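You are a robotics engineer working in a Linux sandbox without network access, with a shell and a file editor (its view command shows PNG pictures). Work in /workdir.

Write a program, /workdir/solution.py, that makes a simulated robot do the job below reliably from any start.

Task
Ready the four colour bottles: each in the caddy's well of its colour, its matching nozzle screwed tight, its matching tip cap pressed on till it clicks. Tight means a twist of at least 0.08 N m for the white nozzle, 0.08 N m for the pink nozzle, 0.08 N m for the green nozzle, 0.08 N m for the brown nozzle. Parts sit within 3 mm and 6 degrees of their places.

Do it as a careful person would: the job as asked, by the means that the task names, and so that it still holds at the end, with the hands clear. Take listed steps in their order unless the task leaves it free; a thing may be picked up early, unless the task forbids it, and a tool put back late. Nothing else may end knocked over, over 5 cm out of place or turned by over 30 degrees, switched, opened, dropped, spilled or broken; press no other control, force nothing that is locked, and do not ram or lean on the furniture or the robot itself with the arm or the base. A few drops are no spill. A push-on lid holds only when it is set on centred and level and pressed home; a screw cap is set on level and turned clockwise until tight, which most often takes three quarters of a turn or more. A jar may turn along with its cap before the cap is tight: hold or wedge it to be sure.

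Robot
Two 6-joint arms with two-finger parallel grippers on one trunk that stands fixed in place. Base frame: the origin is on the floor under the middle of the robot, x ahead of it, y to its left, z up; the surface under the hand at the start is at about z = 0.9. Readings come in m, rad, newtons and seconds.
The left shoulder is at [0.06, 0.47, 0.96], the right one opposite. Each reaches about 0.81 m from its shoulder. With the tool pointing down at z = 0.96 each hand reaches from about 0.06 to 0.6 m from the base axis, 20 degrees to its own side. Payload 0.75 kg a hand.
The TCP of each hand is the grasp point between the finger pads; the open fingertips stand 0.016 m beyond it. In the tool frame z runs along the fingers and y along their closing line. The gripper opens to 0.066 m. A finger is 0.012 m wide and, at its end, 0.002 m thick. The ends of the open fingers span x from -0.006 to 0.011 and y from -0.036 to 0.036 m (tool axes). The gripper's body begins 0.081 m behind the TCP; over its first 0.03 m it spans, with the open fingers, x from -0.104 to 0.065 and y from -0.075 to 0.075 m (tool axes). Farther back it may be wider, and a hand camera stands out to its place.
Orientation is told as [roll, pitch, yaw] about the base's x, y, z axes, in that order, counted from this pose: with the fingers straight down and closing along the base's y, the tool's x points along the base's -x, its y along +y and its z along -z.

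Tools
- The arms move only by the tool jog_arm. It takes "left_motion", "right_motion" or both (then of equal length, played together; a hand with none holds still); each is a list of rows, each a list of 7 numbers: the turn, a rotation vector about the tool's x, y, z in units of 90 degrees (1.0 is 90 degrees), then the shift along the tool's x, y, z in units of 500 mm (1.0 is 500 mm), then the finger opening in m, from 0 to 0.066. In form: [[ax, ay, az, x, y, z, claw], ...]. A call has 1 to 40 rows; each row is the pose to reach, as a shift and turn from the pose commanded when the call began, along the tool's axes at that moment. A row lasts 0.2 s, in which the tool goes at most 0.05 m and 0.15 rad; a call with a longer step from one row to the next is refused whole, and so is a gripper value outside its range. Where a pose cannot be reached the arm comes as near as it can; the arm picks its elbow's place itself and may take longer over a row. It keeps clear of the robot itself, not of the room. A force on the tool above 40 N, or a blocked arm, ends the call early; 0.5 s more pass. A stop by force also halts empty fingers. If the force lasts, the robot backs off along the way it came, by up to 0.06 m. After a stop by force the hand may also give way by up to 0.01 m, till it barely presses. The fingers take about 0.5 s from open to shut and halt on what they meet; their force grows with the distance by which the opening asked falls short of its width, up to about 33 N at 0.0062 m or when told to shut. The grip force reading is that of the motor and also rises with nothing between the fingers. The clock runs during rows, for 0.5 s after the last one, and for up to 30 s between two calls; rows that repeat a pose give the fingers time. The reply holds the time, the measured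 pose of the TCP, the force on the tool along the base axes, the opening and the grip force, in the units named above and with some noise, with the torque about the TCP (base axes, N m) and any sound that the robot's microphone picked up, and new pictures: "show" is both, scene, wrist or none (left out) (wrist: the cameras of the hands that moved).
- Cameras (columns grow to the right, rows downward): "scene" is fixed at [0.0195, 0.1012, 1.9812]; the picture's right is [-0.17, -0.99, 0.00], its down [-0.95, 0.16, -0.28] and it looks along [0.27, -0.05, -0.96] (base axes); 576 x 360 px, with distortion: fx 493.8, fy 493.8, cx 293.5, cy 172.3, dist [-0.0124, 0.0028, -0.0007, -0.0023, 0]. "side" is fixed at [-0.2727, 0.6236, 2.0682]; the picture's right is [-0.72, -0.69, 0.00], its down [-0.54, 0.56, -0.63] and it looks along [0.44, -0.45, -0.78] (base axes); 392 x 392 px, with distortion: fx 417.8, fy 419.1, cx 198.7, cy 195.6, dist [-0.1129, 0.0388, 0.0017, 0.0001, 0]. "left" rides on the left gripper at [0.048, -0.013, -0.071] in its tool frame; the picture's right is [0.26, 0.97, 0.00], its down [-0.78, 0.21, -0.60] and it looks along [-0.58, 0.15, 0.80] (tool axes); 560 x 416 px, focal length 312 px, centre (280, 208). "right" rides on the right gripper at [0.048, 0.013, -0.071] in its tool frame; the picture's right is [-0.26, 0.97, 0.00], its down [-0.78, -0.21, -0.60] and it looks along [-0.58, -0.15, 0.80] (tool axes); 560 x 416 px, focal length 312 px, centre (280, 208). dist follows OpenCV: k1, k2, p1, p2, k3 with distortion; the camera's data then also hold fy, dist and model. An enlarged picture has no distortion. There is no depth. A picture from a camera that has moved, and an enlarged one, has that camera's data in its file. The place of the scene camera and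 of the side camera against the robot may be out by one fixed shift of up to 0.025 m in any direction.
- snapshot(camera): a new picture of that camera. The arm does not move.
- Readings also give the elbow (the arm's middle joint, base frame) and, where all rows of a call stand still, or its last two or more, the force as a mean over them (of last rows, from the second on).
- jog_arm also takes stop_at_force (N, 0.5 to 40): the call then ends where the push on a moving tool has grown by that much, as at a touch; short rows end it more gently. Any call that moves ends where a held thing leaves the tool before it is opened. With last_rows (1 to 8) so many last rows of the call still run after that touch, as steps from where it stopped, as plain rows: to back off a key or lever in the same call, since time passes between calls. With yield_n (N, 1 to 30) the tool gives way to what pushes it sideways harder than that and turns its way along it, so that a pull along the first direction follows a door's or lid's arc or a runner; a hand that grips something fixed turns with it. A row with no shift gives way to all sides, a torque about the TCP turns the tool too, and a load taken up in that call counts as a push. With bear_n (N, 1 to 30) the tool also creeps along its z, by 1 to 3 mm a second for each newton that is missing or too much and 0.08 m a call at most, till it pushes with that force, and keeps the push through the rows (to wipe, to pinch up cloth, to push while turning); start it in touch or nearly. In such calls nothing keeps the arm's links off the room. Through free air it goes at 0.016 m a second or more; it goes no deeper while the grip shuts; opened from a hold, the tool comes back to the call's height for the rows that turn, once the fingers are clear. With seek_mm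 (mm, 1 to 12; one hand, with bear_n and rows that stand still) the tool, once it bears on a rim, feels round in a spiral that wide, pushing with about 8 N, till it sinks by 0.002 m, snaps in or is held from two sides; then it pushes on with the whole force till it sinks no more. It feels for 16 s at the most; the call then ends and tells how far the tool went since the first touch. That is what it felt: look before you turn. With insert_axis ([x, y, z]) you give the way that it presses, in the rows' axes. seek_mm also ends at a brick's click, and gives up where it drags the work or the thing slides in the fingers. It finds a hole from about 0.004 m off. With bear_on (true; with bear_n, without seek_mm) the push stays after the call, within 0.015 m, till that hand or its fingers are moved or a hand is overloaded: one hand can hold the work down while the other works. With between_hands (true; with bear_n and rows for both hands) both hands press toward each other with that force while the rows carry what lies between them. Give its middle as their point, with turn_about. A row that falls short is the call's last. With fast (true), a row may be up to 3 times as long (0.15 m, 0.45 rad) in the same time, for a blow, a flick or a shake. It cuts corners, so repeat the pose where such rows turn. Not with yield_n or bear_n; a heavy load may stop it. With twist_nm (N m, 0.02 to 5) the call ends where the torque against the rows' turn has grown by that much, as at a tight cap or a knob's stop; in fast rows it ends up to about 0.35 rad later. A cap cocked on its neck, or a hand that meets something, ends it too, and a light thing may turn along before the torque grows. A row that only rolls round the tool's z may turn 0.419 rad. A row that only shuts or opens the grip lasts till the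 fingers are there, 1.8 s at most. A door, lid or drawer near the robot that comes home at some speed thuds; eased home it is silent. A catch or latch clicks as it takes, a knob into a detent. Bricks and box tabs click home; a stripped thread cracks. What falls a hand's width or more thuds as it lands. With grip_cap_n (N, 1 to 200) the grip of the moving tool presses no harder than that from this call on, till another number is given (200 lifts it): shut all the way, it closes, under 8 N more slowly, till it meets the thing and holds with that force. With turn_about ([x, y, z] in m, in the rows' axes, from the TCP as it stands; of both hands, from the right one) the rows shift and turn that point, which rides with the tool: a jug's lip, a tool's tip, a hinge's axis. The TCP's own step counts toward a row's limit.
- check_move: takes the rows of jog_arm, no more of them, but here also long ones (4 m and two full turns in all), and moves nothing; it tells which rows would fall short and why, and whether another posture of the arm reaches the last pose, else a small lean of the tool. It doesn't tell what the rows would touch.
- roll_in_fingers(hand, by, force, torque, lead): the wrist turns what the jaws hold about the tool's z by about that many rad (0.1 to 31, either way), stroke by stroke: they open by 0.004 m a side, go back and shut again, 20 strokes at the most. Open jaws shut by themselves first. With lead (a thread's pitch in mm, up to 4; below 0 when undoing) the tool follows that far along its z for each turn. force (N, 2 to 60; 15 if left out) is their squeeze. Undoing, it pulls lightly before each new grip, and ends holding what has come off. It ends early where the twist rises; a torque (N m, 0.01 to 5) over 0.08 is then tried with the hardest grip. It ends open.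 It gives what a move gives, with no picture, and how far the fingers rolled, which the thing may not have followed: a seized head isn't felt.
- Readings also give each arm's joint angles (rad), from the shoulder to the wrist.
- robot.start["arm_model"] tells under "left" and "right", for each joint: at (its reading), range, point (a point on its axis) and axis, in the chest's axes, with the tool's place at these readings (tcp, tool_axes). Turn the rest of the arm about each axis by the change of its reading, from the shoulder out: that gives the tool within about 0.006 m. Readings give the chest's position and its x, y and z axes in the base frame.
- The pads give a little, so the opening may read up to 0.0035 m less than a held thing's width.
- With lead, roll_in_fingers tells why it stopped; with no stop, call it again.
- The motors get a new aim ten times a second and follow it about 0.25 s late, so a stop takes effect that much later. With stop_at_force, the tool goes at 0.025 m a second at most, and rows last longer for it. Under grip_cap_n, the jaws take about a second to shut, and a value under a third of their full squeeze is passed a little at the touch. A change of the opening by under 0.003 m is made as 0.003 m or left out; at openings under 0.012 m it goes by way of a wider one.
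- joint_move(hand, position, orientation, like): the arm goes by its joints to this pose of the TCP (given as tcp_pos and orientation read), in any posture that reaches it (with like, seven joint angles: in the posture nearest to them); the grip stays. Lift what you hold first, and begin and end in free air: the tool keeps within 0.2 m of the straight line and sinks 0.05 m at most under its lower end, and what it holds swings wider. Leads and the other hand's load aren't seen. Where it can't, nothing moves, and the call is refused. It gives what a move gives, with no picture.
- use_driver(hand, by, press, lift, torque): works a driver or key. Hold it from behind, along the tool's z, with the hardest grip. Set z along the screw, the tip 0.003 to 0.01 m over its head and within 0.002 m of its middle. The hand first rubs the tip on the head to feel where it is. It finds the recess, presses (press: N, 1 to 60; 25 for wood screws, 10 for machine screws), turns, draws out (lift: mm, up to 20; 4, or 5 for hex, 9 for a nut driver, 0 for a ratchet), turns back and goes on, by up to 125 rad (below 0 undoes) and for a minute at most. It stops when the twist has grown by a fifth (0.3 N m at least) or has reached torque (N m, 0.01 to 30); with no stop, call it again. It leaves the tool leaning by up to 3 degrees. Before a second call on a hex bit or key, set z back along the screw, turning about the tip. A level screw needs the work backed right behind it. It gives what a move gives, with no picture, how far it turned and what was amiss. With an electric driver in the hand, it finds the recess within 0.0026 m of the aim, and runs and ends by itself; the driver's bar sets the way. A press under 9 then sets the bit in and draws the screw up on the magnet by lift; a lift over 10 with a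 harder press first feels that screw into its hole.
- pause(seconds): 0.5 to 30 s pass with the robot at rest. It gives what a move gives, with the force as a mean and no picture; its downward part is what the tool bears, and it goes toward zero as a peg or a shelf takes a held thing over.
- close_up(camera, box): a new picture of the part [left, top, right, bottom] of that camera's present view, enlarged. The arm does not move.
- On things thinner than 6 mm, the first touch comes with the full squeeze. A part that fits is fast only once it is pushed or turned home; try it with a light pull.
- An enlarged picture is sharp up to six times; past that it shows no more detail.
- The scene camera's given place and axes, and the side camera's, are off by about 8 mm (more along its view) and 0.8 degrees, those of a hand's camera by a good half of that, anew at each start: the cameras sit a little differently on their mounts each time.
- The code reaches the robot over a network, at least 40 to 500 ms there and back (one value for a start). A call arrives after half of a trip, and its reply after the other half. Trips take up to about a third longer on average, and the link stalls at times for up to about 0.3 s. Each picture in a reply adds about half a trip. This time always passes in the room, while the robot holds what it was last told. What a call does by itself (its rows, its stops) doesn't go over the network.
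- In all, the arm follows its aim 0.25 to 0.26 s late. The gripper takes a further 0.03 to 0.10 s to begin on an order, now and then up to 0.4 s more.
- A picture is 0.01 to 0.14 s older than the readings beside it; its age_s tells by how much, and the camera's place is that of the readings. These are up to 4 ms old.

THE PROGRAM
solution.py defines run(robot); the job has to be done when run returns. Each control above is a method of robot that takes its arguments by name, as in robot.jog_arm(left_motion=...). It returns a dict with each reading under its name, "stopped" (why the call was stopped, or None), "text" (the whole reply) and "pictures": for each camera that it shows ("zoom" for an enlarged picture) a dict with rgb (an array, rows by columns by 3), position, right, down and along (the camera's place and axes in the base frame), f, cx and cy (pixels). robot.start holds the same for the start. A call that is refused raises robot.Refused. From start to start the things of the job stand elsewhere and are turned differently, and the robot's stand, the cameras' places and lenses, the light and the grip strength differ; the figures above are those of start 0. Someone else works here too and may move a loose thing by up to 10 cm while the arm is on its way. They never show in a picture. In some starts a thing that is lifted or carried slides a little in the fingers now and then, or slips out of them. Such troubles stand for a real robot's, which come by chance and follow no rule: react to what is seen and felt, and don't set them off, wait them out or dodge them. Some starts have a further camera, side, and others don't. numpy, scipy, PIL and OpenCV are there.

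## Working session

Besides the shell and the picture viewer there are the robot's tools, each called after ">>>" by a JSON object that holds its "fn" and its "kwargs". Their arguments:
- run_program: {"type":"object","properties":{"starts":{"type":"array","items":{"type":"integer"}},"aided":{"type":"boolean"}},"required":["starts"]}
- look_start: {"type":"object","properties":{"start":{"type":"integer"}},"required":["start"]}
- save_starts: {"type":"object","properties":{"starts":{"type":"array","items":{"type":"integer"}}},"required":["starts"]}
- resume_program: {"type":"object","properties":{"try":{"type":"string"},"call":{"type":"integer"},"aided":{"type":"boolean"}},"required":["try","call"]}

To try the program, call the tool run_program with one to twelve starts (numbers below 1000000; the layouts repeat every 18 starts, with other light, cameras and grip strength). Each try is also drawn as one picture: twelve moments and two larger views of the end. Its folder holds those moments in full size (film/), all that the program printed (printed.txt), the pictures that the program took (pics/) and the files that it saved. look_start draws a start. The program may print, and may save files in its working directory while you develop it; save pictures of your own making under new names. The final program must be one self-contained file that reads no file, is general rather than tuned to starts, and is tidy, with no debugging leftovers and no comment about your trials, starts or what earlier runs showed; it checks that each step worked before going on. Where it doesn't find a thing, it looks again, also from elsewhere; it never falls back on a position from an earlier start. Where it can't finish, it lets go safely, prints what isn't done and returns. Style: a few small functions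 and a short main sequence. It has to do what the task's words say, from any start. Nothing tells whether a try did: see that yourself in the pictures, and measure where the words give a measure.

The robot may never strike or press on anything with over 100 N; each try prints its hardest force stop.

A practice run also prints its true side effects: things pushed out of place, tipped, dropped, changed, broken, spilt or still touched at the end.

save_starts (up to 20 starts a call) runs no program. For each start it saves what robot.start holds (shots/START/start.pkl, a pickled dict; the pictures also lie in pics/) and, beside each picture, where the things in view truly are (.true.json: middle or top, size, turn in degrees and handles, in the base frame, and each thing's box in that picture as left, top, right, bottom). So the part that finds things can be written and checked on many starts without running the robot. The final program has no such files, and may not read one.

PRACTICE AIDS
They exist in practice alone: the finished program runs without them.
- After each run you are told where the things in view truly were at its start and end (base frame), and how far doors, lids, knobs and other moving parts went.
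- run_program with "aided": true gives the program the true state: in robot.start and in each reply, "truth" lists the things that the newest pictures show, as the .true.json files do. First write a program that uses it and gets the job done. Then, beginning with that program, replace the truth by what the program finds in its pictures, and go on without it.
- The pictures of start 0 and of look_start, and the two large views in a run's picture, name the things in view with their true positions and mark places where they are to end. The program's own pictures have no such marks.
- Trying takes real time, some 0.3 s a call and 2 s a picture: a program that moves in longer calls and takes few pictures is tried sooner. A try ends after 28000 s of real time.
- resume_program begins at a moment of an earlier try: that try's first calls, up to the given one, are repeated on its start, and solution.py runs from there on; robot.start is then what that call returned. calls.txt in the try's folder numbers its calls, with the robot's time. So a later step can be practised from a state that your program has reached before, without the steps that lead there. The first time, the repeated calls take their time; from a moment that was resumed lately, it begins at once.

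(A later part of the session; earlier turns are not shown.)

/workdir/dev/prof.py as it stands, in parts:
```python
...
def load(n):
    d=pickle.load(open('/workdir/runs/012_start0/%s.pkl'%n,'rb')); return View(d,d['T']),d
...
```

```bash
cd /workdir && cat src/b_views2.py src/c_arm.py src/d_calib.py
```

```text
# ---------------------------------------------------------------- bottles, nozzles and caps

class Shape:
    """A solid of revolution about z, made of convex pieces given as (height, radius) in mm."""

    def __init__(self, *pieces):
        ring = np.array([heading(a) for a in np.arange(40) * 9 * DEG])
        self.pieces = [np.vstack([ring * r + UP * z for z, r in piece]) / 1000 for piece in pieces]
        self.points = np.vstack(self.pieces)
        self.radius, _, self.length = self.points.max(0)

    def middle(self, T):
        return apply(T, UP * self.length / 2)

    def outline(self, view, T, count=160):
        """Points of the silhouette, their pixels and their outward normals."""
        flats = [view.project(apply(T, piece)).astype(np.float32) for piece in self.pieces]
        hulls = [cv2.convexHull(flat, returnPoints=False).ravel() for flat in flats]
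        step = max(2.0, sum(cv2.arcLength(f[h], True) for f, h in zip(flats, hulls)) / count)
        found = []
        for k, (piece, flat, a) in enumerate(zip(self.pieces, flats, hulls)):
            b = np.roll(a, -1)
            marks = np.r_[0, np.cumsum(norm(flat[b] - flat[a], axis=1))]
            at = np.arange(step / 2, marks[-1], step)
            edge = np.searchsorted(marks, at) - 1
            share = ((at - marks[edge]) / np.diff(marks)[edge])[:, None]
            points = piece[a[edge]] * (1 - share) + piece[b[edge]] * share
            pixels, clear = view.project(apply(T, points)), np.ones(len(at), bool)
            for other in (f[h] for j, (f, h) in enumerate(zip(flats, hulls)) if j != k):
                clear &= np.array([cv2.pointPolygonTest(other, p, True) < -1 for p in pixels.tolist()], bool)
            found.append((points[clear], pixels[clear], unit(flat[b] - flat[a])[edge][clear, ::-1] * [1, -1]))
        return [np.vstack(part) for part in zip(*found)]

    def hide(self, view, T):
        for piece in self.pieces:
            view.hide(apply(T, piece))


BOTTLE = Shape([(0, 19.4), (3, 22.5), (92.8, 22.5), (94.8, 21.5), (103.9, 10.1)],
               [(103.9, 10.9), (117, 10.9), (119, 10.2)])
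NOZZLE = Shape([(0, 14.85), (0.3, 15), (15, 15), (15.7, 14.3)], [(15.7, 7.2), (33.7, 5.15)],
               [(33.7, 2.96), (42.7, 2.96), (44.8, 1.83)])
CAP = Shape([(0, 6.5), (16.3, 6.5), (17.3, 5.97), (19, 3)])


STANDING = (0.004, 0.004, 0.004, 0.01, 0.01, 0.005)
LYING = (0.2, 0.2, 0.4, 0.01, 0.01, 0.005)
GRIPPED = (0.01, 0.1, 0.01, 0.002, 0.0003, 0.002)


def fit_shape(shape, views, T, slack, axes=np.eye(3), reaches=(0.004, 0.003, 0.002, 0.001, 0.0006, 0.0004)):
    """Let a shape's outline settle on the views; returns its pose and the share of the outline that fits.

    Slack tells how far it may turn about and shift along the given axes.
    """
    middle, step = pose(p=shape.middle(T)), np.zeros(6)

    def moved(x):
        return middle @ pose(turn(axes @ (step + x)[:3]), axes @ (step + x)[3:]) @ inv(middle) @ T

    for reach in reaches:
        now = moved(0)
        sizes = [norm(shape.middle(now) - v.T[:3, 3]) / v.f for v in views]
        traces = [Trace(v, *shape.outline(v, now), max(1.5, reach / size), 2) for v, size in zip(views, sizes)]
        x = np.zeros(6)
        for _ in range(3):
            misses = np.array([np.concatenate([t.misses(P) * size for t, size in zip(traces, sizes)])
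                               for P in map(moved, x + np.eye(7, 6, -1) * 1e-5)])
            slopes, noise = (misses[1:] - misses[0]) / 1e-5, reach / 4
            weighted = slopes / (noise ** 2 + misses[0] ** 2) / 4
            x -= np.linalg.solve(weighted @ slopes.T + np.diag(np.power(slack, -2.0)),
                                 weighted @ misses[0] + (step + x) / np.square(slack))
        step += x
    good = sum((abs(t.misses(moved(0))) < max(0.7, 0.00025 / size)).sum() for t, size in zip(traces, sizes))
    return moved(0), good / max(sum(t.shown for t in traces), 30)


# ---------------------------------------------------------------- an arm

OPEN = 0.066
FRICTION = np.array([0.003, 0.006, 0.006, 0, 0, 0])


class Arm:
    """One arm: its calibration, where its tool truly is, and its moves."""

    def __init__(self, robot, side):
        self.robot, self.side, self.sign = robot, side, 1 if side == "right" else -1
        self.shoulder = np.add(robot.start["chest position"], robot.start["arm_model"][side]["point"][1])
        self.signs = np.array([self.sign, 1, 1, self.sign, 1, self.sign])
        look = unit([-0.5767, -0.1529 * self.sign, 0.8025])
        right = unit(np.cross([-0.7757, -0.2056 * self.sign, -0.5966], look))
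        self.listed_mount = pose(np.stack([right, np.cross(look, right), look], 1),
                                 [0.04804, 0.01275 * self.sign, -0.0709])
        self.mount, self.offsets, self.biases = self.listed_mount, np.zeros(11), []
        self.lead, self.trim, self.held = np.zeros(6), np.zeros(6), None
        self.read(robot.start)
        self.opening = self.width
        self.aim = forward(self.shoulder, self.joints - sag(self.shoulder, self.joints))

    def read(self, reply):
        self.reply, value = reply, lambda name: np.array(reply[f"{self.side}_{name}"])
        self.joints = value("joint angles")[[0, 1, 3, 4, 5, 6]] * self.signs
        self.width, self.force = float(value("gripper_width")), value("wrist_force")
        self.reading = pose(Rotation.from_euler("xyz", value("orientation")).as_matrix() @ np.diag([-1, 1, -1]),
                            value("tcp_pos"))
        if self.side in reply.get("pictures", {}):
            self.biases.append(between(self.reading, self.tool_of(reply["pictures"][self.side])))
        if self.biases:
            self.reading = nudged(self.reading, np.mean(self.biases, 0))
        return reply

    def tool_of(self, picture):
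        return camera_pose(picture) @ inv(self.listed_mount)

    def base(self, offsets):
        return pose(turn(np.r_[offsets[6:8], 0]), self.shoulder + offsets[8:]) @ pose(p=-self.shoulder)

    def corrected(self, reading, joints, offsets):
        """The true pose for a reading, given the errors of the six joints and of the arm's base."""
        return (self.base(offsets) @ forward(self.shoulder, joints + offsets[:6])
                @ inv(forward(self.shoulder, joints)) @ reading)

    @property
    def tool(self):
        return self.corrected(self.reading, self.joints, self.offsets)

    def reach(self, T, like=None, margin=0.0):
        return inverse(self.shoulder, inv(self.base(self.offsets)) @ T, like, margin)

    def command(self, T, like):
        """The joint angles to ask for so that the tool truly comes to T."""
        q = self.reach(T, like)
        if q is None:
            raise Trouble(f"the {self.side} arm cannot reach {T[:3, 3].round(3)}")
        return q - self.offsets[:6] - sag(self.shoulder, q) + self.trim

    def send(self, aims, **options):
        """Jog through commanded poses."""
        aims = [T for A, B in zip([self.aim] + aims, aims) for T in line(A, B, 0.045, 0.14)]
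        for start in range(0, len(aims), 14):
            steps = [inv(self.aim) @ T for T in aims[start:start + 14]]
            rows = [[*rotvec(S[:3, :3]) / (90 * DEG), *S[:3, 3] / 0.5, self.opening] for S in steps]
            self.read(self.robot.jog_arm(**{self.side + "_motion": np.array(rows).tolist()}, **options))
            self.aim = self.aim @ steps[-1]
            if self.reply["stopped"]:
                self.aim = forward(self.shoulder, self.joints - sag(self.shoulder, self.joints))
                return False
        return True

    def follow(self, path, **options):
        """Move through these true poses, leading each joint by its friction."""
        like, aims = self.command(self.tool, self.joints), []
        for T in path:
            last, like = like, self.command(T, like)
            self.lead = np.clip(self.lead + 4 * (like - last), -FRICTION, FRICTION)
            aims.append(forward(self.shoulder, like + self.lead))
        return self.send(aims, **options)

    def glide(self, goal, step=0.035, **options):
        return self.follow(line(self.tool, goal, step, 0.11), **options)

    def settle(self, goal, across=0.0008, height=0.0015, tries=7):
        """Work the joints past their friction till the tool rests at the goal."""
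        for _ in range(tries):
            miss = between(self.tool, goal)
            if norm(miss[3:5]) < across and abs(miss[5]) < height and norm(miss[:3]) < 0.015:
                return True
            error = self.command(goal, self.joints) - self.command(self.tool, self.joints)
            self.trim = np.clip(self.trim + 0.4 * error, -0.03, 0.03)
            self.lead = np.clip(self.lead + 1.2 * error, -FRICTION, FRICTION)
            self.send([forward(self.shoulder, self.command(goal, self.joints) + self.lead)])
        return False

    def jump(self, goal, like=None):
        """Go by the joints, through free air."""
        q = self.command(goal, self.joints if like is None else like)
        self.aim = forward(self.shoulder, q)
        orientation = Rotation.from_matrix(self.aim[:3, :3] @ np.diag([-1, 1, -1])).as_euler("xyz")
        self.read(self.robot.joint_move(hand=self.side, position=self.aim[:3, 3].tolist(),
                                        orientation=orientation.tolist(),
                                        like=np.insert(q * self.signs, 2, 0).tolist()))

    def grip(self, opening, **options):
        self.opening = opening
        self.send([self.aim] * 2, **options)

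    def view(self, picture):
        tool = self.corrected(self.tool_of(picture), self.joints, self.offsets)
        view = View(picture, tool @ self.mount)
        hide_fingers(view, tool, self.width)
        view.arm, view.reading, view.joints = self, self.tool_of(picture), self.joints
        return view

    def look(self):
        return self.view(self.robot.snapshot(camera=self.side)["pictures"][self.side])

    def zoom(self, view, points):
        """An enlarged picture of where these points lie in a view that has just been taken."""
        pixels, size = view.project(points), np.array(view.free.shape[::-1])
        low, high = np.clip(pixels.min(0), 0, size), np.clip(pixels.max(0), 0, size)
        half = size / 2 * np.clip(((high - low + 30) / size).max(), 1 / 5, 1)
        middle = np.clip((low + high) / 2, half, size - half)
        box = np.r_[middle - half, middle + half].round().astype(int).tolist()
        picture = self.robot.close_up(camera=self.side, box=box)["pictures"]["zoom"]
        enlarged = View(picture, view.T)
        hide_fingers(enlarged, view.T @ inv(self.mount), self.width)
        return enlarged


# ---------------------------------------------------------------- calibration

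def measure_mount(arm):
    """Find the camera's true place on the hand from pictures of the fingers at two openings."""
    shots = []
    for opening in (0.036, OPEN):
        arm.grip(opening, show="wrist")
        shots.append((View(arm.reply["pictures"][arm.side], np.eye(4)), arm.width))
    arm.mount, share = fit_mount(arm.listed_mount, shots[::-1])
    return share > 0.75


def adjust(arms, traces, caddy):
    """Fit the joint offsets, the mounts and the caddy's place to all edges seen; returns the caddy's pose."""
    mounts, offsets = [a.mount for a in arms], [a.offsets for a in arms]

    def unpack(x):
        return ([o + x[3 + 17 * k:14 + 17 * k] for k, o in enumerate(offsets)],
                [nudged(m, x[14 + 17 * k:20 + 17 * k]) for k, m in enumerate(mounts)],
                nudged(caddy, np.r_[0, 0, x[:3], 0]))

    def misses(x):
        new_offsets, new_mounts, place = unpack(x)
        found = []
        for t in traces:
            k = arms.index(t.view.arm)
            found.append(t.misses(place, arms[k].corrected(t.view.reading, t.view.joints, new_offsets[k])
                                  @ new_mounts[k]))
        return found

    def residuals(x):
        drift = [between(a.fingers_mount, m) * np.repeat([3000, 15000], 3) for a, m in zip(arms, unpack(x)[1])]
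        loose = [o * [120, 240, 240, 40, 40, 40, 500, 500, 1000, 1000, 1000] for o in unpack(x)[0]]
        return np.concatenate(misses(x) + drift + loose + [x[:3] * 20])

    x = least_squares(residuals, np.zeros(3 + 17 * len(arms)), x_scale=0.01, max_nfev=6).x
    new_offsets, new_mounts, place = unpack(x)
    for arm, o, m in zip(arms, new_offsets, new_mounts):
        arm.offsets, arm.mount = o, m
    return place, [np.sqrt(np.mean(m ** 2)) for m in misses(x)]


def inliers(trace, caddy):
    """Keep the edges of a trace that agree with one pose of the caddy."""
    settled = nudged(caddy, least_squares(lambda x: trace.misses(nudged(caddy, x)), np.zeros(6),
                                          loss="soft_l1", f_scale=0.3, x_scale=0.01).x)
    keep = abs(trace.misses(settled)) < 0.6
    trace.points, trace.found, trace.normals = trace.points[keep], trace.found[keep], trace.normals[keep]
    return trace


def yaw_of(T):
    return np.arctan2(T[1, 0], T[0, 0])


def calibrate(arms, caddy):
    traces = []
    for arm in arms:
        arm.fingers_mount = arm.mount
    for arm in arms:
        count = 0
        for off, tilt, roll, back in ((-10, 10, 0, 0.17), (25, 20, 0, 0.2), (-35, 25, 60, 0.19), (20, 30, 140, 0.16),
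                                     (-20, 45, 150, 0.2), (10, 20, -70, 0.22), (-25, 30, -130, 0.2)):
            target = caddy[:3, 3] - 0.03 * arm.sign * Y
            R = leaning(np.arctan2(*(target - arm.shoulder)[1::-1]) + arm.sign * off * DEG, tilt * DEG,
                        arm.sign * roll * DEG)
            ray = R @ arm.mount[:3, :3] @ unit([0, -0.22, 1])
            T = pose(R, target + ray * back / ray[2] * 1.3 - R @ arm.mount[:3, 3])
            q = arm.reach(T, margin=0.15)
            while q is None or q[2] < 0.6 or T[0, 3] > target[0]:
                T = shifted(T, 0.01 * unit((arm.shoulder - T[:3, 3]) * [1, 1, 0]))
                q = arm.reach(T, margin=0.15)
            arm.jump(T, q)
            view = arm.look()
            guess, match = search_caddy(view, caddy[:3, 3], 0.07 if count < 2 else 0.012,
                                        yaw_of(caddy) + np.arange(-9, 10, 3) * DEG)
            trace = trace_caddy(view, guess)
            if trace:
                traces.append(inliers(trace, guess))
                count += 1
                caddy, fits = adjust(arms, traces, caddy)
            log("calib", arm.side, T[:3, 3].round(2), q.round(1), round(match, 2), trace and len(trace.points), np.round(fits, 2))
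        arm.jump(pose(leaning(0, 0), [0.27, -0.47 * arm.sign, 1.15]))
    return caddy
```

```bash
cd /workdir && cat dev/head.py dev/ph.py dev/setup.py plot.py mont.py tools_truth.py
```

```text
import pickle, time, os, sys
np.set_printoptions(precision=4, suppress=True, linewidth=220)
_LOG = []
def log(*a):
    with open('log.txt', 'a') as f: print(*a, file=f)
def truth(r): return {t['name']: t for t in r.get('truth', [])}
def save_state(name, arms, **more):
    pickle.dump(([{k: v for k, v in a.__dict__.items() if k in ('mount', 'offsets', 'biases', 'aim', 'opening', 'lead', 'fingers_mount', 'trim')} for a in arms], more), open(name, 'wb'))
def load_state(name, arms):
    A, more = pickle.load(open(name, 'rb'))
    for a, d in zip(arms, A): a.__dict__.update(d); a.read(a.robot.start)
    return more
def extra(r):
    return ' | '.join(l for l in r['text'].split('\n') if not l.startswith(('left_', 'right_', 'chest', 't:', 'left joints', 'right joints')))
def resume(robot, run):
    arms = [Arm(robot, 'right'), Arm(robot, 'left')]
    more = load_state('/workdir/runs/' + run, arms)
    return arms, more
def zoom(A, centre, radius, name=None):
    v = A.look(); c = v.project(centre); r = max(35, v.f * radius / norm(centre - v.T[:3, 3]))
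    box = [c[0] - r * 560 / 416, c[1] - r, c[0] + r * 560 / 416, c[1] + r]
    dx = max(0, -box[0]) - max(0, box[2] - 560); dy = max(0, -box[1]) - max(0, box[3] - 416)
    box = np.clip(np.add(box, [dx, dy, dx, dy]), 0, [560, 416, 560, 416])
    p = A.robot.close_up(camera=A.side, box=[int(b) for b in box])['pictures']['zoom']
    if name:
        cv2.imwrite(name + '.png', p['rgb'][::-1, ::-1, ::-1].copy())
        pickle.dump(dict(rgb=p['rgb'], f=p['f'], cx=p['cx'], cy=p['cy'], T=v.T, centre=centre, tool=A.tool, width=A.width, pos=p['position'], along=p['along']), open(name + '.pkl', 'wb'))
    return p
_N = [0]
def draw(view, items, name):
    im = np.clip(view.image, 0, 255).astype(np.uint8)[..., ::-1].copy()
    im[view.free < 1] = im[view.free < 1] // 2 + np.array([60, 0, 0], np.uint8)
    for shape, T in items:
        pts = view.project(apply(T, CADDY_EDGES[0])) if shape is None else shape.outline(view, T)[1]
        for q in np.clip(pts, -9, 2000): cv2.circle(im, (int(q[0] * 4) - 2, int(q[1] * 4) - 2), 3, (0, 255, 255), -1, cv2.LINE_AA, 2)
    _N[0] += 1
    cv2.imwrite('d%03d_%s.jpg' % (_N[0], name), im[::-1, ::-1])
def tr(A, *names):
    t = truth(A.reply)
    return [(n, t[n]['centre'], t[n]['yaw'], t[n].get('tilt')) for n in t if any(k in n for k in names)]
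def st(A, tag, *names):
    r = A.reply; s = A.side
    log(tag, 't', r['t'], 'p', (A.tool[:3, 3] * 1e3).round(1), 'F', r[s + '_wrist_force'], 'M', r[s + '_ft_torque'], 'w', r[s + '_gripper_width'], r[s + '_finger_force'], r['stopped'], extra(r)[:300], *tr(A, *names))
PINCH = np.array([0.0029, 0, 0.009])
def at(point, R): return pose(R, point - R @ PINCH)
def see(A, shape, T, name, hide=(), **k):
    v = A.look(); z = A.zoom(v, apply(T, shape.points))
    for s, H in hide: s.hide(z, H)
    T2, q = fit_shape(shape, [z], T, *((GRIPPED, A.tool[:3, :3]) if 'lifted' in name or 'over' in name else (STANDING,) if 'level' in k and k['level'][2] > .99 else (LYING,))); draw(z, [(shape, T2)], name)
    log(name, round(q, 2), (T2[:3, 3] * 1e3).round(1), T2[:3, 2].round(3), 'moved', ((T2[:3, 3] - T[:3, 3]) * 1e3).round(1))
    return T2
def back(T, d, up=0): return shifted(T, -T[:3, 2] * d + UP * up)
def behind(T, d): return T @ pose(p=np.array([.55, 0, -.83]) * d)
def upright(T): return frame(UP, T[:3, 3])
def put_bottle(L, R, caddy, colour, p, az0, az1, tilt):
    B = frame(UP, p)
    G = at(apply(B, UP * .113), leaning(az0 * DEG, tilt * DEG))
    L.jump(back(G, .06, .03)); L.grip(.05); L.glide(behind(G, .04))
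    B = see(L, BOTTLE, B, 'bottle', level=UP)
    G = at(apply(B, UP * .113), G[:3, :3])
    L.glide(back(G, .03)); L.glide(G); L.settle(G)
    B = see(L, BOTTLE, B, 'bottle at')
    L.grip(0., show='wrist'); st(L, 'grip', colour + ' sq')
    B = see(L, BOTTLE, B, 'bottle gripped'); H = inv(L.tool) @ B
    L.glide(shifted(L.tool, UP * .02)); L.glide(shifted(L.tool, UP * .12), show='wrist'); st(L, 'lift', colour + ' sq')
    H = inv(L.tool) @ see(L, BOTTLE, L.tool @ H, 'bottle lifted')
    W = apply(caddy, WELLS[colour])
    def goal(h):
        R0 = leaning(az1 * DEG, tilt * DEG); ax = R0 @ H[:3, 2]
        R1 = turn(np.cross(ax, UP)) @ R0
        return pose(R1, W + UP * h - R1 @ H[:3, 3])
    L.glide(shifted(goal(.10), [-.02, .1, 0])); L.glide(goal(.01))
    H = inv(L.tool) @ see(L, BOTTLE, L.tool @ H, 'bottle over')
    L.glide(goal(.005)); L.settle(goal(.005)); st(L, 'over')
    for h in (-.005, -.015, -.03, -.036, -.042):
        L.glide(goal(h), step=.005, show='wrist'); st(L, 'down %g' % h, colour + ' sq')
    B = see(L, BOTTLE, L.tool @ H, 'bottle in')
    L.glide(shifted(L.tool, UP * 0.001))
    L.grip(.05, show='wrist'); st(L, 'open', colour + ' sq')
    L.glide(back(L.tool, .05, .02))
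    B = see(L, BOTTLE, B, 'bottle left', level=UP); log('well', W * 1e3)
    return B
def held_goal(H, R0, p):
    ax = R0 @ H[:3, 2]; R1 = turn(np.cross(ax, UP)) @ R0
    return pose(R1, p - R1 @ H[:3, 3])
def pick(A, shape, N, h, Rm, name, opening, key):
    G = at(apply(N, UP * h), Rm)
    A.jump(back(G, .06, .05)); A.grip(opening); A.glide(shifted(behind(G, .04), UP * .01))
    N = see(A, shape, N, name, level=N[:3, 2])
    G = at(apply(N, UP * h), Rm)
    A.glide(back(G, .02)); A.settle(back(G, .02)); A.glide(G); A.settle(G)
    N = see(A, shape, N, name + ' at')
    A.grip(0., show='wrist'); st(A, 'grip', key)
    H = inv(A.tool) @ see(A, shape, N, name + ' gripped')
    A.glide(shifted(A.tool, UP * .03)); A.glide(shifted(A.tool, UP * .11), show='wrist'); st(A, 'lift', key)
    return inv(A.tool) @ see(A, shape, A.tool @ H, name + ' lifted')
def about(T, p, a): return pose(p=p) @ pose(turn(UP * a)) @ pose(p=-np.asarray(p)) @ T
def setup(robot):
    arms = [Arm(robot, 'right'), Arm(robot, 'left')]
    for a in arms[::-1]:
        a.jump(pose(leaning(0, 0), [0.27, -0.47 * a.sign, 1.15]))
        log('mount', measure_mount(a), between(a.listed_mount, a.mount) * 1e3)
    p = robot.snapshot(camera='scene')['pictures']['scene']
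    caddy, m = search_caddy(View(p, camera_pose(p)), (.4, 0), .27, np.arange(0, 360, 6) * DEG)
    caddy = calibrate(arms, caddy)
    log('caddy', caddy[:3, 3], yaw_of(caddy) / DEG, truth(robot.start).get('colour caddy'))
    for a in arms: log(a.offsets[:6] / DEG, a.offsets[6:] * 1e3, between(a.fingers_mount, a.mount) * 1e3)
    return arms, caddy
import numpy as np, cv2
COL=[(200,80,0),(0,0,220),(0,150,0),(150,0,150),(0,140,200),(80,80,80)]
def plot(panels,out='v/p.png',w=1100,h=150):
    ims=[]
    for series in panels:
        im=np.full((h,w,3),255,np.uint8)
        series=[s if isinstance(s,tuple) else (np.arange(len(s)),s) for s in series]
        xs=np.concatenate([s[0] for s in series]); ys=np.concatenate([s[1] for s in series])
        x0,x1,y0,y1=xs.min(),xs.max()+1e-9,np.nanmin(ys),np.nanmax(ys)+1e-9
        P=lambda x,y:(int(50+(x-x0)/(x1-x0)*(w-60)),int(h-8-(y-y0)/(y1-y0)*(h-16)))
        st=10**np.floor(np.log10((y1-y0)/2.5)); st*=[1,2,2,5,5,5,5,10,10,10,10][min(10,int((y1-y0)/4/st))]
        for y in np.arange(np.ceil(y0/st)*st,y1,st):
            cv2.line(im,P(x0,y),P(x1,y),(225,225,225)); cv2.putText(im,'%g'%round(y,5),(2,P(x0,y)[1]+4),0,.35,(0,0,0))
        for (x,y),c in zip(series,COL):
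            pts=np.array([P(a,b) for a,b in zip(x,y) if np.isfinite(b)])
            cv2.polylines(im,[pts],False,c,1,cv2.LINE_AA)
            if len(pts)<200:
                for p in pts: cv2.circle(im,tuple(int(v) for v in p),1,c,-1)
        im[-1]=0; ims.append(im)
    cv2.imwrite(out,np.vstack(ims))
import sys,cv2,numpy as np
def mont(files,out,cols=3,w=None,labels=None):
    ims=[cv2.imread(f) if isinstance(f,str) else f for f in files]
    W=w or max(i.shape[1] for i in ims)
    ims=[cv2.resize(i,(W,int(i.shape[0]*W/i.shape[1])),interpolation=cv2.INTER_AREA) if i.shape[1]!=W else i.copy() for i in ims]
    H=max(i.shape[0] for i in ims)
    rows=-(-len(ims)//cols)
    M=np.zeros((H*rows,W*cols,3),np.uint8)
    for k,i in enumerate(ims):
        lab=labels[k] if labels else (files[k].split('/')[-1][:-4] if isinstance(files[k],str) else str(k))
        cv2.putText(i,lab,(4,14),0,0.45,(0,255,255),1)
        M[k//cols*H:k//cols*H+i.shape[0],k%cols*W:k%cols*W+W]=i
    cv2.imwrite(out,M)
if __name__=='__main__':
    mont(sys.argv[4:],sys.argv[1],int(sys.argv[2]),int(sys.argv[3]) or None)
import json,glob,pickle,sys
for s in range(18):
    th={}
    for f in glob.glob(f'shots/{s}/pics/*.true.json'):
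        for t in json.load(open(f))['things']: th[t['name']]=t
    st=pickle.load(open(f'shots/{s}/start.pkl','rb'))
    print('== start',s, st['left_tcp_pos'], st['right_tcp_pos'], st['chest position'], list(st['pictures']))
    for n,t in sorted(th.items(), key=lambda x:x[0].split()[::-1]):
        print('  ',n.ljust(24),t['centre'],t.get('size'),t.get('yaw'),t.get('tilt'),t.get('foot_top_z'))
```

```bash
cd /workdir && python3 tools_truth.py | grep -v "^==" | head -0; python3 - <<'E'
import json,glob,pickle
for s in (0,1):
    th={}
    for f in glob.glob(f'shots/{s}/pics/*.true.json'):
        for t in json.load(open(f))['things']: th[t['name']]=t
    for n,t in sorted(th.items()):
        print('  ',n.ljust(24),t['centre'],t.get('size'),t.get('yaw'),t.get('tilt'))
    print()
E
ls shots/0 shots/0/pics; python3 mont.py v/m.png 3 576 $(for s in 0 1 2 3 4 5 6 7 8; do ls shots/$s/pics/*scene.png; done)
```

```text
   bottle board             [0.355, 0.285, 0.904] [0.19, 0.18, 0.008] -90.0 0
   brown nozzle             [0.387, -0.26, 0.93] [0.03, 0.03, 0.045] -90.0 0
   brown squeeze bottle     [0.4, 0.33, 0.967] [0.045, 0.045, 0.119] -76.0 0
   brown tip cap            [0.315, -0.31, 0.917] [0.013, 0.013, 0.019] -90.0 0
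   colour caddy             [0.389, -0.008, 0.921] [0.288, 0.09, 0.042] -96.0 0
   digital scale tare button [0.544, 0.48, 0.919] None None None
   green nozzle             [0.324, -0.461, 0.915] [0.03, 0.03, 0.045] 114.0 90
   green squeeze bottle     [0.33, 0.321, 0.967] [0.045, 0.045, 0.119] -7.0 0
   green tip cap            [0.478, -0.271, 0.906] [0.013, 0.013, 0.019] 74.0 90
   nozzle board             [0.355, -0.285, 0.907] [0.21, 0.16, 0.014] -90.0 0
   pink nozzle              [0.247, -0.298, 0.911] [0.03, 0.03, 0.045] -168.0 114
   pink squeeze bottle      [0.31, 0.24, 0.967] [0.045, 0.045, 0.119] -92.0 0
   pink tip cap             [0.265, -0.093, 0.906] [0.013, 0.013, 0.019] 117.0 90
   white nozzle             [0.395, -0.31, 0.93] [0.03, 0.03, 0.045] -90.0 0
   white squeeze bottle     [0.4, 0.24, 0.967] [0.045, 0.045, 0.119] -100.0 0
   white tip cap            [0.343, -0.282, 0.914] [0.013, 0.013, 0.019] -55.0 90

   bottle board             [0.355, 0.286, 0.904] [0.19, 0.18, 0.008] -93.0 0
   brown nozzle             [0.384, -0.273, 0.93] [0.03, 0.03, 0.045] -82.0 0
   brown squeeze bottle     [0.389, 0.331, 0.967] [0.045, 0.045, 0.119] -71.0 0
   brown tip cap            [0.288, -0.322, 0.915] [0.013, 0.013, 0.019] 49.0 90
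   colour bottle leaflet    [0.578, -0.007, 1.033] [0.42, 0.193, 0.265] -86.0 0
   colour caddy             [0.39, 0.0, 0.921] [0.288, 0.09, 0.042] -90.0 0
   green nozzle             [0.284, 0.09, 0.915] [0.03, 0.03, 0.045] 98.0 90
   green squeeze bottle     [0.309, 0.309, 0.967] [0.045, 0.045, 0.119] -20.0 0
   green tip cap            [0.293, -0.151, 0.906] [0.013, 0.013, 0.019] 123.0 90
   nozzle board             [0.355, -0.302, 0.907] [0.21, 0.16, 0.014] -82.0 0
   pink nozzle              [0.382, -0.192, 0.923] [0.03, 0.03, 0.045] -56.0 90
   pink squeeze bottle      [0.308, 0.243, 0.967] [0.045, 0.045, 0.119] -95.0 0
   pink tip cap             [0.316, -0.021, 0.906] [0.013, 0.013, 0.019] -9.0 90
   white nozzle             [0.398, -0.322, 0.93] [0.03, 0.03, 0.045] -82.0 0
   white squeeze bottle     [0.398, 0.238, 0.967] [0.045, 0.045, 0.119] -103.0 0
   white tip cap            [0.348, -0.278, 0.914] [0.013, 0.013, 0.019] -75.0 90

shots/0:
pics
start.pkl

shots/0/pics:
000_left.json
000_left.png
000_left.true.json
000_right.json
000_right.png
000_right.true.json
000_scene.json
000_scene.png
000_scene.true.json
000_side.json
000_side.png
000_side.true.jsonTraceback (most recent call last):
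  File "/workdir/tools_truth.py", line 9, in <module>
    print('  ',n.ljust(24),t['centre'],t.get('size'),t.get('yaw'),t.get('tilt'),t.get('foot_top_z'))
    ~~~~~^^^^^^^^^^^^^^^^^^^^^^^^^^^^^^^^^^^^^^^^^^^^^^^^^^^^^^^^^^^^^^^^^^^^^^^^^^^^^^^^^^^^^^^^^^^
BrokenPipeError: [Errno 32] Broken pipe
```

View /workdir/v/m.png

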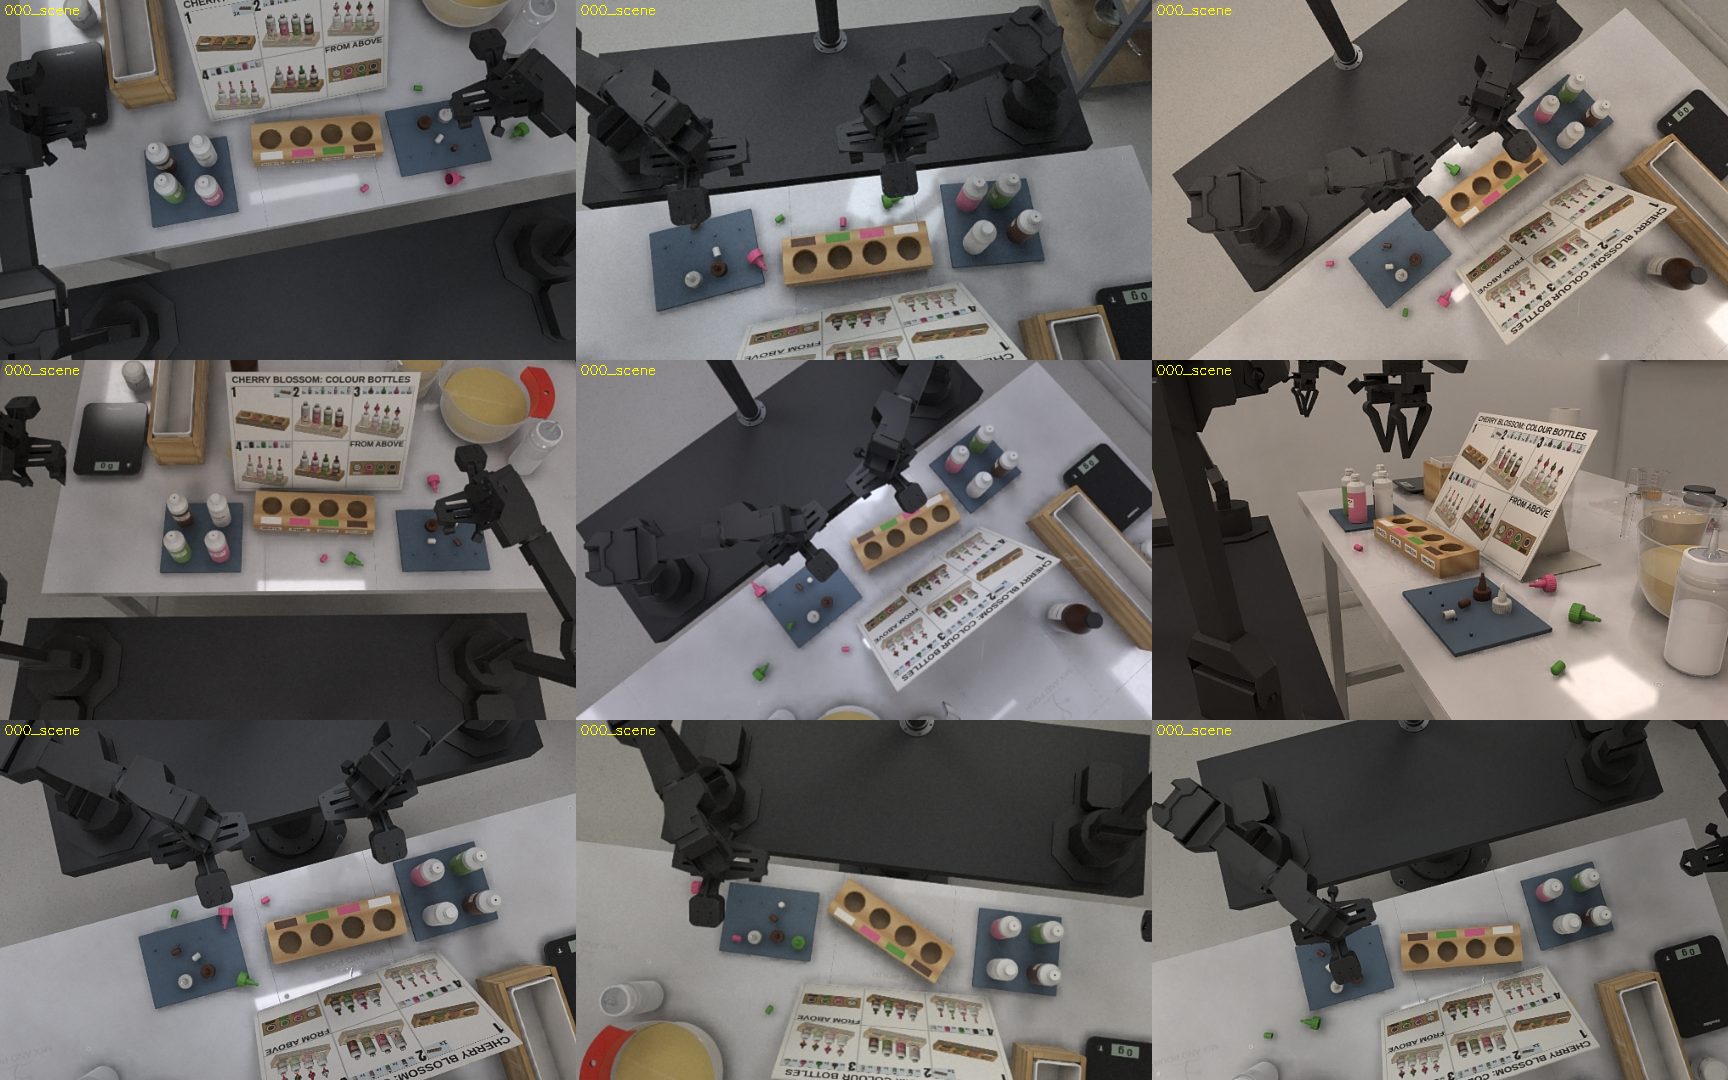

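```bash
cd /workdir && python3 - <<'E'
import json,glob,pickle,numpy as np
L={}
for s in range(18):
    th={}
    for f in glob.glob(f'shots/{s}/pics/*.true.json'):
        for t in json.load(open(f))['things']: th[t['name']]=t
    L[s]=th
    def f(n):
        t=th.get(n)
        if not t: return '      --       '
        c=t['centre']; return '%3d,%4d,%2d,%4d,%3d'%(c[0]*1e3,c[1]*1e3,c[2]*1e3-900,t.get('yaw') or 0,t.get('tilt') or 0)
    print(s,'cad',f('colour caddy'),'leaf',f('colour bottle leaflet'),'nb',f('nozzle board'),'bb',f('bottle board'))
    print('   B',' | '.join(f(c+' squeeze bottle')[:8] for c in ('white','pink','green','brown')))
    print('   N',' | '.join(f(c+' nozzle') for c in ('white','pink','green','brown')))
    print('   C',' | '.join(f(c+' tip cap') for c in ('white','pink','green','brown')))
print(set(n for s in L for n in L[s]))
pickle.dump(L,open('layouts.pkl','wb'))
E
python3 mont.py v/m.png 3 576 $(for s in 9 10 11 12 13 14 15 16 17; do ls shots/$s/pics/*scene.png; done)
```

```text
0 cad 389,  -8,21, -96,  0 leaf       --        nb 355,-285, 7, -90,  0 bb 355, 285, 4, -90,  0
   B 400, 240 | 310, 240 | 330, 321 | 400, 330
   N 395,-310,30, -90,  0 | 247,-298,11,-168,114 | 324,-461,15, 114, 90 | 387,-260,30, -90,  0
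   C 343,-282,14, -55, 90 | 265, -93, 6, 117, 90 | 478,-271, 6,  74, 90 | 315,-310,17, -90,  0
1 cad 390,   0,21, -90,  0 leaf 578,  -7,133, -86,  0 nb 355,-302, 7, -82,  0 bb 355, 286, 4, -93,  0
   B 398, 238 | 308, 243 | 309, 309 | 389, 331
   N 398,-322,30, -82,  0 | 382,-192,23, -56, 90 | 284,  90,15,  98, 90 | 384,-273,30, -82,  0
   C 348,-278,14, -75, 90 | 316, -21, 6,  -9, 90 | 293,-151, 6, 123, 90 | 288,-322,15,  49, 90
2 cad 361,  69,21,  87,  0 leaf 578,  55,133, -93,  0 nb 355,-235, 7, -90,  0 bb 355, 335, 4, -90,  0
   B 400, 290 | 310, 290 | 310, 380 | 400, 380
   N 395,-260,30, -90,  0 | 506,-206,15, 105, 90 | 261,   9,15,-166, 90 | 387,-210,30, -90,  0
   C 360,-270,14,-124, 90 | 257,-383, 6,-121, 90 | 471,-310, 6, 132, 90 | 316,-242,14,-138, 90
3 cad 408, -85,21, -93,  0 leaf       --        nb 344,-395, 7, -89,  0 bb       --       
   B 400, 140 | 310, 140 | 310, 230 | 400, 230
   N 384,-420,30, -89,  0 | 487,-391,15,-178, 90 | 286,-179,15,-122, 90 | 376,-370,30, -89,  0
   C 336,-366,14,  92, 90 | 298,-106, 6, 144, 90 | 420,-616, 6,  -5, 90 | 331,-429,14,  33, 90
4 cad 370, 117,21,-100,  0 leaf 571,  72,133, -92,  0 nb 355,-185, 7, -90,  0 bb 355, 385, 4, -90,  0
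   B 400, 340 | 310, 340 | 310, 430 | 400, 430
   N 395,-210,30, -90,  0 | 244,-280,15,-175, 90 | 420,-390,15,  99, 90 | 387,-160,30, -90,  0
   C 315,-160,17, -90,  0 | 511,-197, 6,  56, 90 | 375,-272,14, 116, 90 | 311,-193,14,  12, 90
5 cad 433, -52,21, -82,  0 leaf       --        nb 405,-335, 7, -90,  0 bb 405, 235, 4, -90,  0
   B 430, 197 | 360, 190 | 363, 261 | 450, 280
   N 445,-360,30, -90,  0 | 548,-319,15, 167, 90 | 543,-443,15, -61, 90 | 437,-310,30, -90,  0
   C 358,-351,14,-176, 90 | 313,  10, 6, 110, 90 | 430,-525, 6,  26, 90 | 395,-327,14,  18, 90
6 cad 470, -23,21, -92,  0 leaf 680, -25,133, -86,  0 nb 455,-335, 7, -90,  0 bb 455, 235, 4, -90,  0
   B 500, 190 | 410, 190 | 410, 280 | 500, 280
   N 495,-360,30, -90,  0 | 388,-246,23, -17, 90 | 530,-232,23,  56, 90 | 487,-310,30, -90,  0
   C 451,-327,14, 115, 90 | 371,-154, 6, 105, 90 | 347,-352, 6, -34, 90 | 429,-366,14, 102, 90
7 cad 343,  -7,21,  63,  0 leaf       --        nb 355,-285, 7, -90,  0 bb 355, 285, 4, -90,  0
   B 400, 240 | 310, 240 | 310, 330 | 400, 330
   N 395,-310,30, -90,  0 | 297,-446,15,  92, 90 | 395,-210,30, -90,  0 | 387,-260,30, -90,  0
   C 315,-260,17, -90,  0 | 402,-350,14, -96, 90 | 551,-256, 6, -27, 90 | 346,-276,14,  59, 90
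8 cad 434, -48,21,-101,  0 leaf       --        nb 405,-335, 7, -90,  0 bb 405, 235, 4, -90,  0
   B 448, 207 | 360, 190 | 360, 280 | 450, 280
   N 445,-360,30, -90,  0 | 292,-353,11,-180,114 | 509,-444,15,-114, 90 | 437,-310,30, -90,  0
   C 399,-368,14,-153, 90 | 297,-428, 6,-138, 90 | 514,-550, 6,  72, 90 | 359,-378,14,-136, 90
9 cad 371, -77,21, -88,  0 leaf       --        nb 347,-379, 7, -92,  0 bb 355, 185, 4, -90,  0
   B 400, 140 | 311, 156 | 310, 230 | 400, 230
   N 386,-406,30, -92,  0 | 525,-375,15, 102, 90 | 476,-266,11, 139,114 | 380,-356,30, -92,  0
   C 340,-393,14, -31, 90 | 505,-452, 6, 140, 90 | 454,-449, 6, -35, 90 | 326,-361,14,  16, 90
10 cad 424, -42,21, -92,  0 leaf       --        nb 405,-335, 7, -90,  0 bb 405, 235, 4, -90,  0
   B 450, 190 | 360, 190 | 365, 266 | 439, 257
   N 372,-357,23,  89, 90 | 326,-299,23, 142, 90 | 497,-333,15,-131, 90 | 437,-310,30, -90,  0
   C 396,-293,14, -35, 90 | 297,-386, 6, -28, 90 | 541,-277, 6,-111, 90 | 408,-359,14,  81, 90
11 cad 396,  75,21, -88,  0 leaf 576,  53,133, -91,  0 nb 355,-235, 7, -90,  0 bb 355, 335, 4, -90,  0
   B 400, 290 | 310, 290 | 310, 380 | 400, 380
   N 395,-260,30, -90,  0 | 509,-383,15, 179, 90 | 513,-229,15, -82, 90 | 387,-210,30, -90,  0
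   C 315,-210,17, -90,  0 | 277,  21, 6, 106, 90 | 280,-426, 6,  12, 90 | 315,-260,17, -90,  0
12 cad 493,   4,21, -97,  0 leaf 686, -13,133, -91,  0 nb 455,-285, 7, -90,  0 bb 455, 285, 4, -90,  0
   B 500, 240 | 410, 240 | 410, 330 | 481, 313
   N 495,-310,30, -90,  0 | 496,-211,23,-140, 90 | 522,-501,15,  23, 90 | 487,-260,30, -90,  0
   C 415,-260,17, -90,  0 | 385, 156, 6, 150, 90 | 577,-410, 6,-105, 90 | 439,-311,14,  62, 90
13 cad 392,  61,21,-114,  0 leaf 631,  29,133, -90,  0 nb 405,-235, 7, -90,  0 bb 402, 331, 4, -92,  0
   B 430, 286 | 355, 288 | 359, 378 | 449, 374
   N 411,-256,23, 180, 90 | 558,-390,15,  48, 90 | 537,-263,15, 120, 90 | 437,-210,30, -90,  0
   C 374,-190,14,-173, 90 | 479,-226,14, -37, 90 | 333,-279,14,   5, 90 | 371,-239,14, -25, 90
14 cad 348, -90,21, -86,  0 leaf       --        nb 370,-394, 7, -93,  0 bb 355, 185, 4, -90,  0
   B 380, 159 | 310, 140 | 310, 230 | 400, 230
   N 341,-439,23,-115, 90 | 428,-307,23,-173, 90 | 277,-417,11, -16,114 | 403,-370,30, -93,  0
   C 329,-355,14,-109, 90 | 266,-172, 6, 180, 90 | 340,-493,14,-143, 90 | 366,-364,14, 164, 90
15 cad 397, 111,21, -88,  0 leaf 577,  89,133, -85,  0 nb 355,-185, 7, -90,  0 bb 355, 385, 4, -90,  0
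   B 400, 340 | 310, 340 | 310, 430 | 400, 430
   N 395,-210,30, -90,  0 | 390,-352,11,  21,114 | 474,-201,15, -68, 90 | 387,-160,30, -90,  0
   C 315,-172,14,  90, 90 | 301,  57, 6,  58, 90 | 299, -33, 6, -35, 90 | 349,-224,14,  74, 90
16 cad 375,   3,21,-104,  0 leaf       --        nb 361,-284, 7, -89,  0 bb 352, 286, 4, -88,  0
   B 399, 243 | 309, 240 | 305, 330 | 395, 333
   N 401,-309,30, -89,  0 | 246,-269,15, -22, 90 | 363,-497,15,-142, 90 | 393,-259,30, -89,  0
   C 321,-260,17, -89,  0 | 532,-314, 6, 105, 90 | 248,-190, 7,  56, 90 | 321,-310,17, -89,  0
17 cad 395,  32,21, -91,  0 leaf 573,  41,133, -87,  0 nb 355,-235, 7, -90,  0 bb 355, 335, 4, -90,  0
   B 400, 290 | 310, 290 | 310, 380 | 400, 380
   N 395,-260,30, -90,  0 | 273,-228,23, 170, 90 | 297,   3,15, -21, 90 | 387,-210,30, -90,  0
   C 350,-254,14, -25, 90 | 416,-385, 6,  23, 90 | 262, -49, 6,-135, 90 | 315,-260,17, -90,  0
{'colour caddy', 'pink tip cap', 'pink squeeze bottle', 'green tip cap', 'white nozzle', 'pink nozzle', 'digital scale tare button', 'bottle board', 'green nozzle', 'brown squeeze bottle', 'green squeeze bottle', 'white squeeze bottle', 'digital scale', 'white tip cap', 'colour bottle leaflet', 'brown tip cap', 'nozzle board', 'brown nozzle'}
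```

View /workdir/v/m.png

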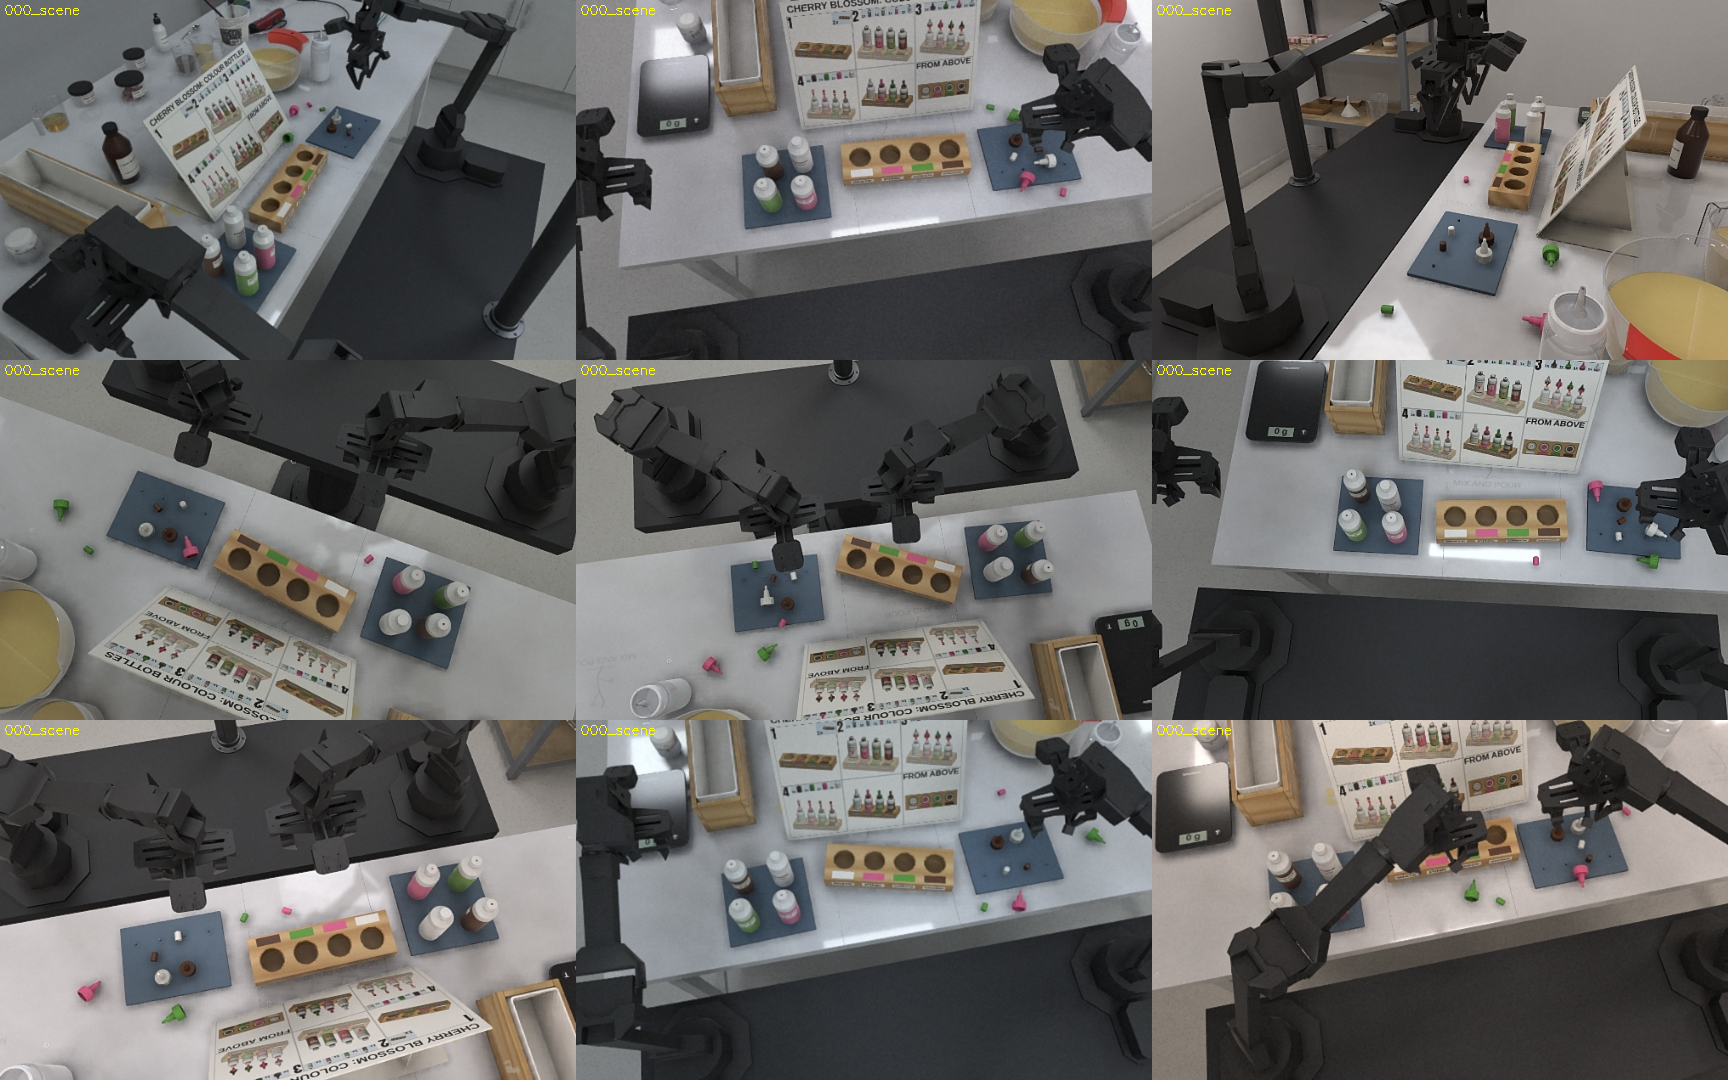

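```bash
cd /workdir && cat dev/e10.py; ls runs/023_start0 | head -30; python3 - <<'E'
import pickle,numpy as np
np.set_printoptions(precision=3,suppress=True,linewidth=200)
D=pickle.load(open('runs/023_start0/D.pkl','rb'))
print(len(D)); print(D[0])
E
python3 -c "
import pickle
s=pickle.load(open('/workdir/shots/0/start.pkl','rb')); print(s.keys()); print(s['text'][:1500])"
```

```text
def run(robot):
    V = []
    for side in ('right', 'left'):
        A = Arm(robot, side)
        A.jump(pose(leaning(0, 125 * DEG), [.42, -.47 * A.sign, 1.5]))
        log(measure_mount(A), between(A.listed_mount, A.mount) * 1e3)
        for w in (.066, .056, .046, .037, .029, .022, .016, .012, 0.):
            A.grip(w, show='wrist'); p = A.reply['pictures'][side]
            V.append((side, A.width, A.mount, dict(rgb=p['rgb'], f=p['f'], cx=p['cx'], cy=p['cy'])))
    pickle.dump(V, open('V.pkl', 'wb'))
D.pkl
calls.txt
d001_n.jpg
d002_n.jpg
d003_cap.jpg
d004_cap at.jpg
d005_cap gripped.jpg
d006_cap lifted.jpg
d007_cap over.jpg
d008_n.jpg
d009_cap on.jpg
film
film.png
log.txt
pics
printed.txt
solution.py
state.pkl
state0.pkl
state1.pkl
23
(array([ 0.813,  0.43 ,  1.084,  0.039,  1.616, -1.259]), array([ 0.819,  0.405,  1.084,  0.041,  1.608, -1.267]), array([-1.5, -0.2, 16.4]), array([-0.16,  0.01,  0.07]))
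dict_keys(['stopped', 'text', 't', 'left_tcp_pos', 'left_orientation', 'left_wrist_force', 'left_ft_torque', 'left_gripper_width', 'left_finger_force', 'left_joint angles', 'left_elbow', 'right_tcp_pos', 'right_orientation', 'right_wrist_force', 'right_ft_torque', 'right_gripper_width', 'right_finger_force', 'right_joint angles', 'right_elbow', 'chest position', 'chest axes', 'pictures', 'arm_model'])
t: 0.0
left_tcp_pos: [0.3964, 0.4698, 1.1206]
left_orientation: [0.002, 0.019, -0.005]
left_wrist_force: [0.3, -0.1, -0.2]
left_ft_torque: [-0.01, 0.01, 0.0]
left_gripper_width: 0.066
left_finger_force: 0.1
left_joint angles: [0.002, -0.045, 0.0, 1.422, -0.002, 1.785, -0.005]
left_elbow: [0.106, 0.4699, 1.2621]
right_tcp_pos: [0.3027, -0.2894, 1.127]
right_orientation: [-0.009, 0.015, 0.002]
right_wrist_force: [-0.3, 0.1, 0.7]
right_ft_torque: [-0.05, 0.02, 0.02]
right_gripper_width: 0.066
right_finger_force: 0.0
right_joint angles: [0.639, -0.155, 0.0, 1.522, 0.002, 1.794, 0.637]
right_elbow: [0.07, -0.463, 1.266]
chest position: [-0.0001, -0.0, 0.9601]
chest axes: [[1.0, 0.0, 0.0], [0.0, 1.0, 0.0], [0.0, 0.0, 1.0]]
```

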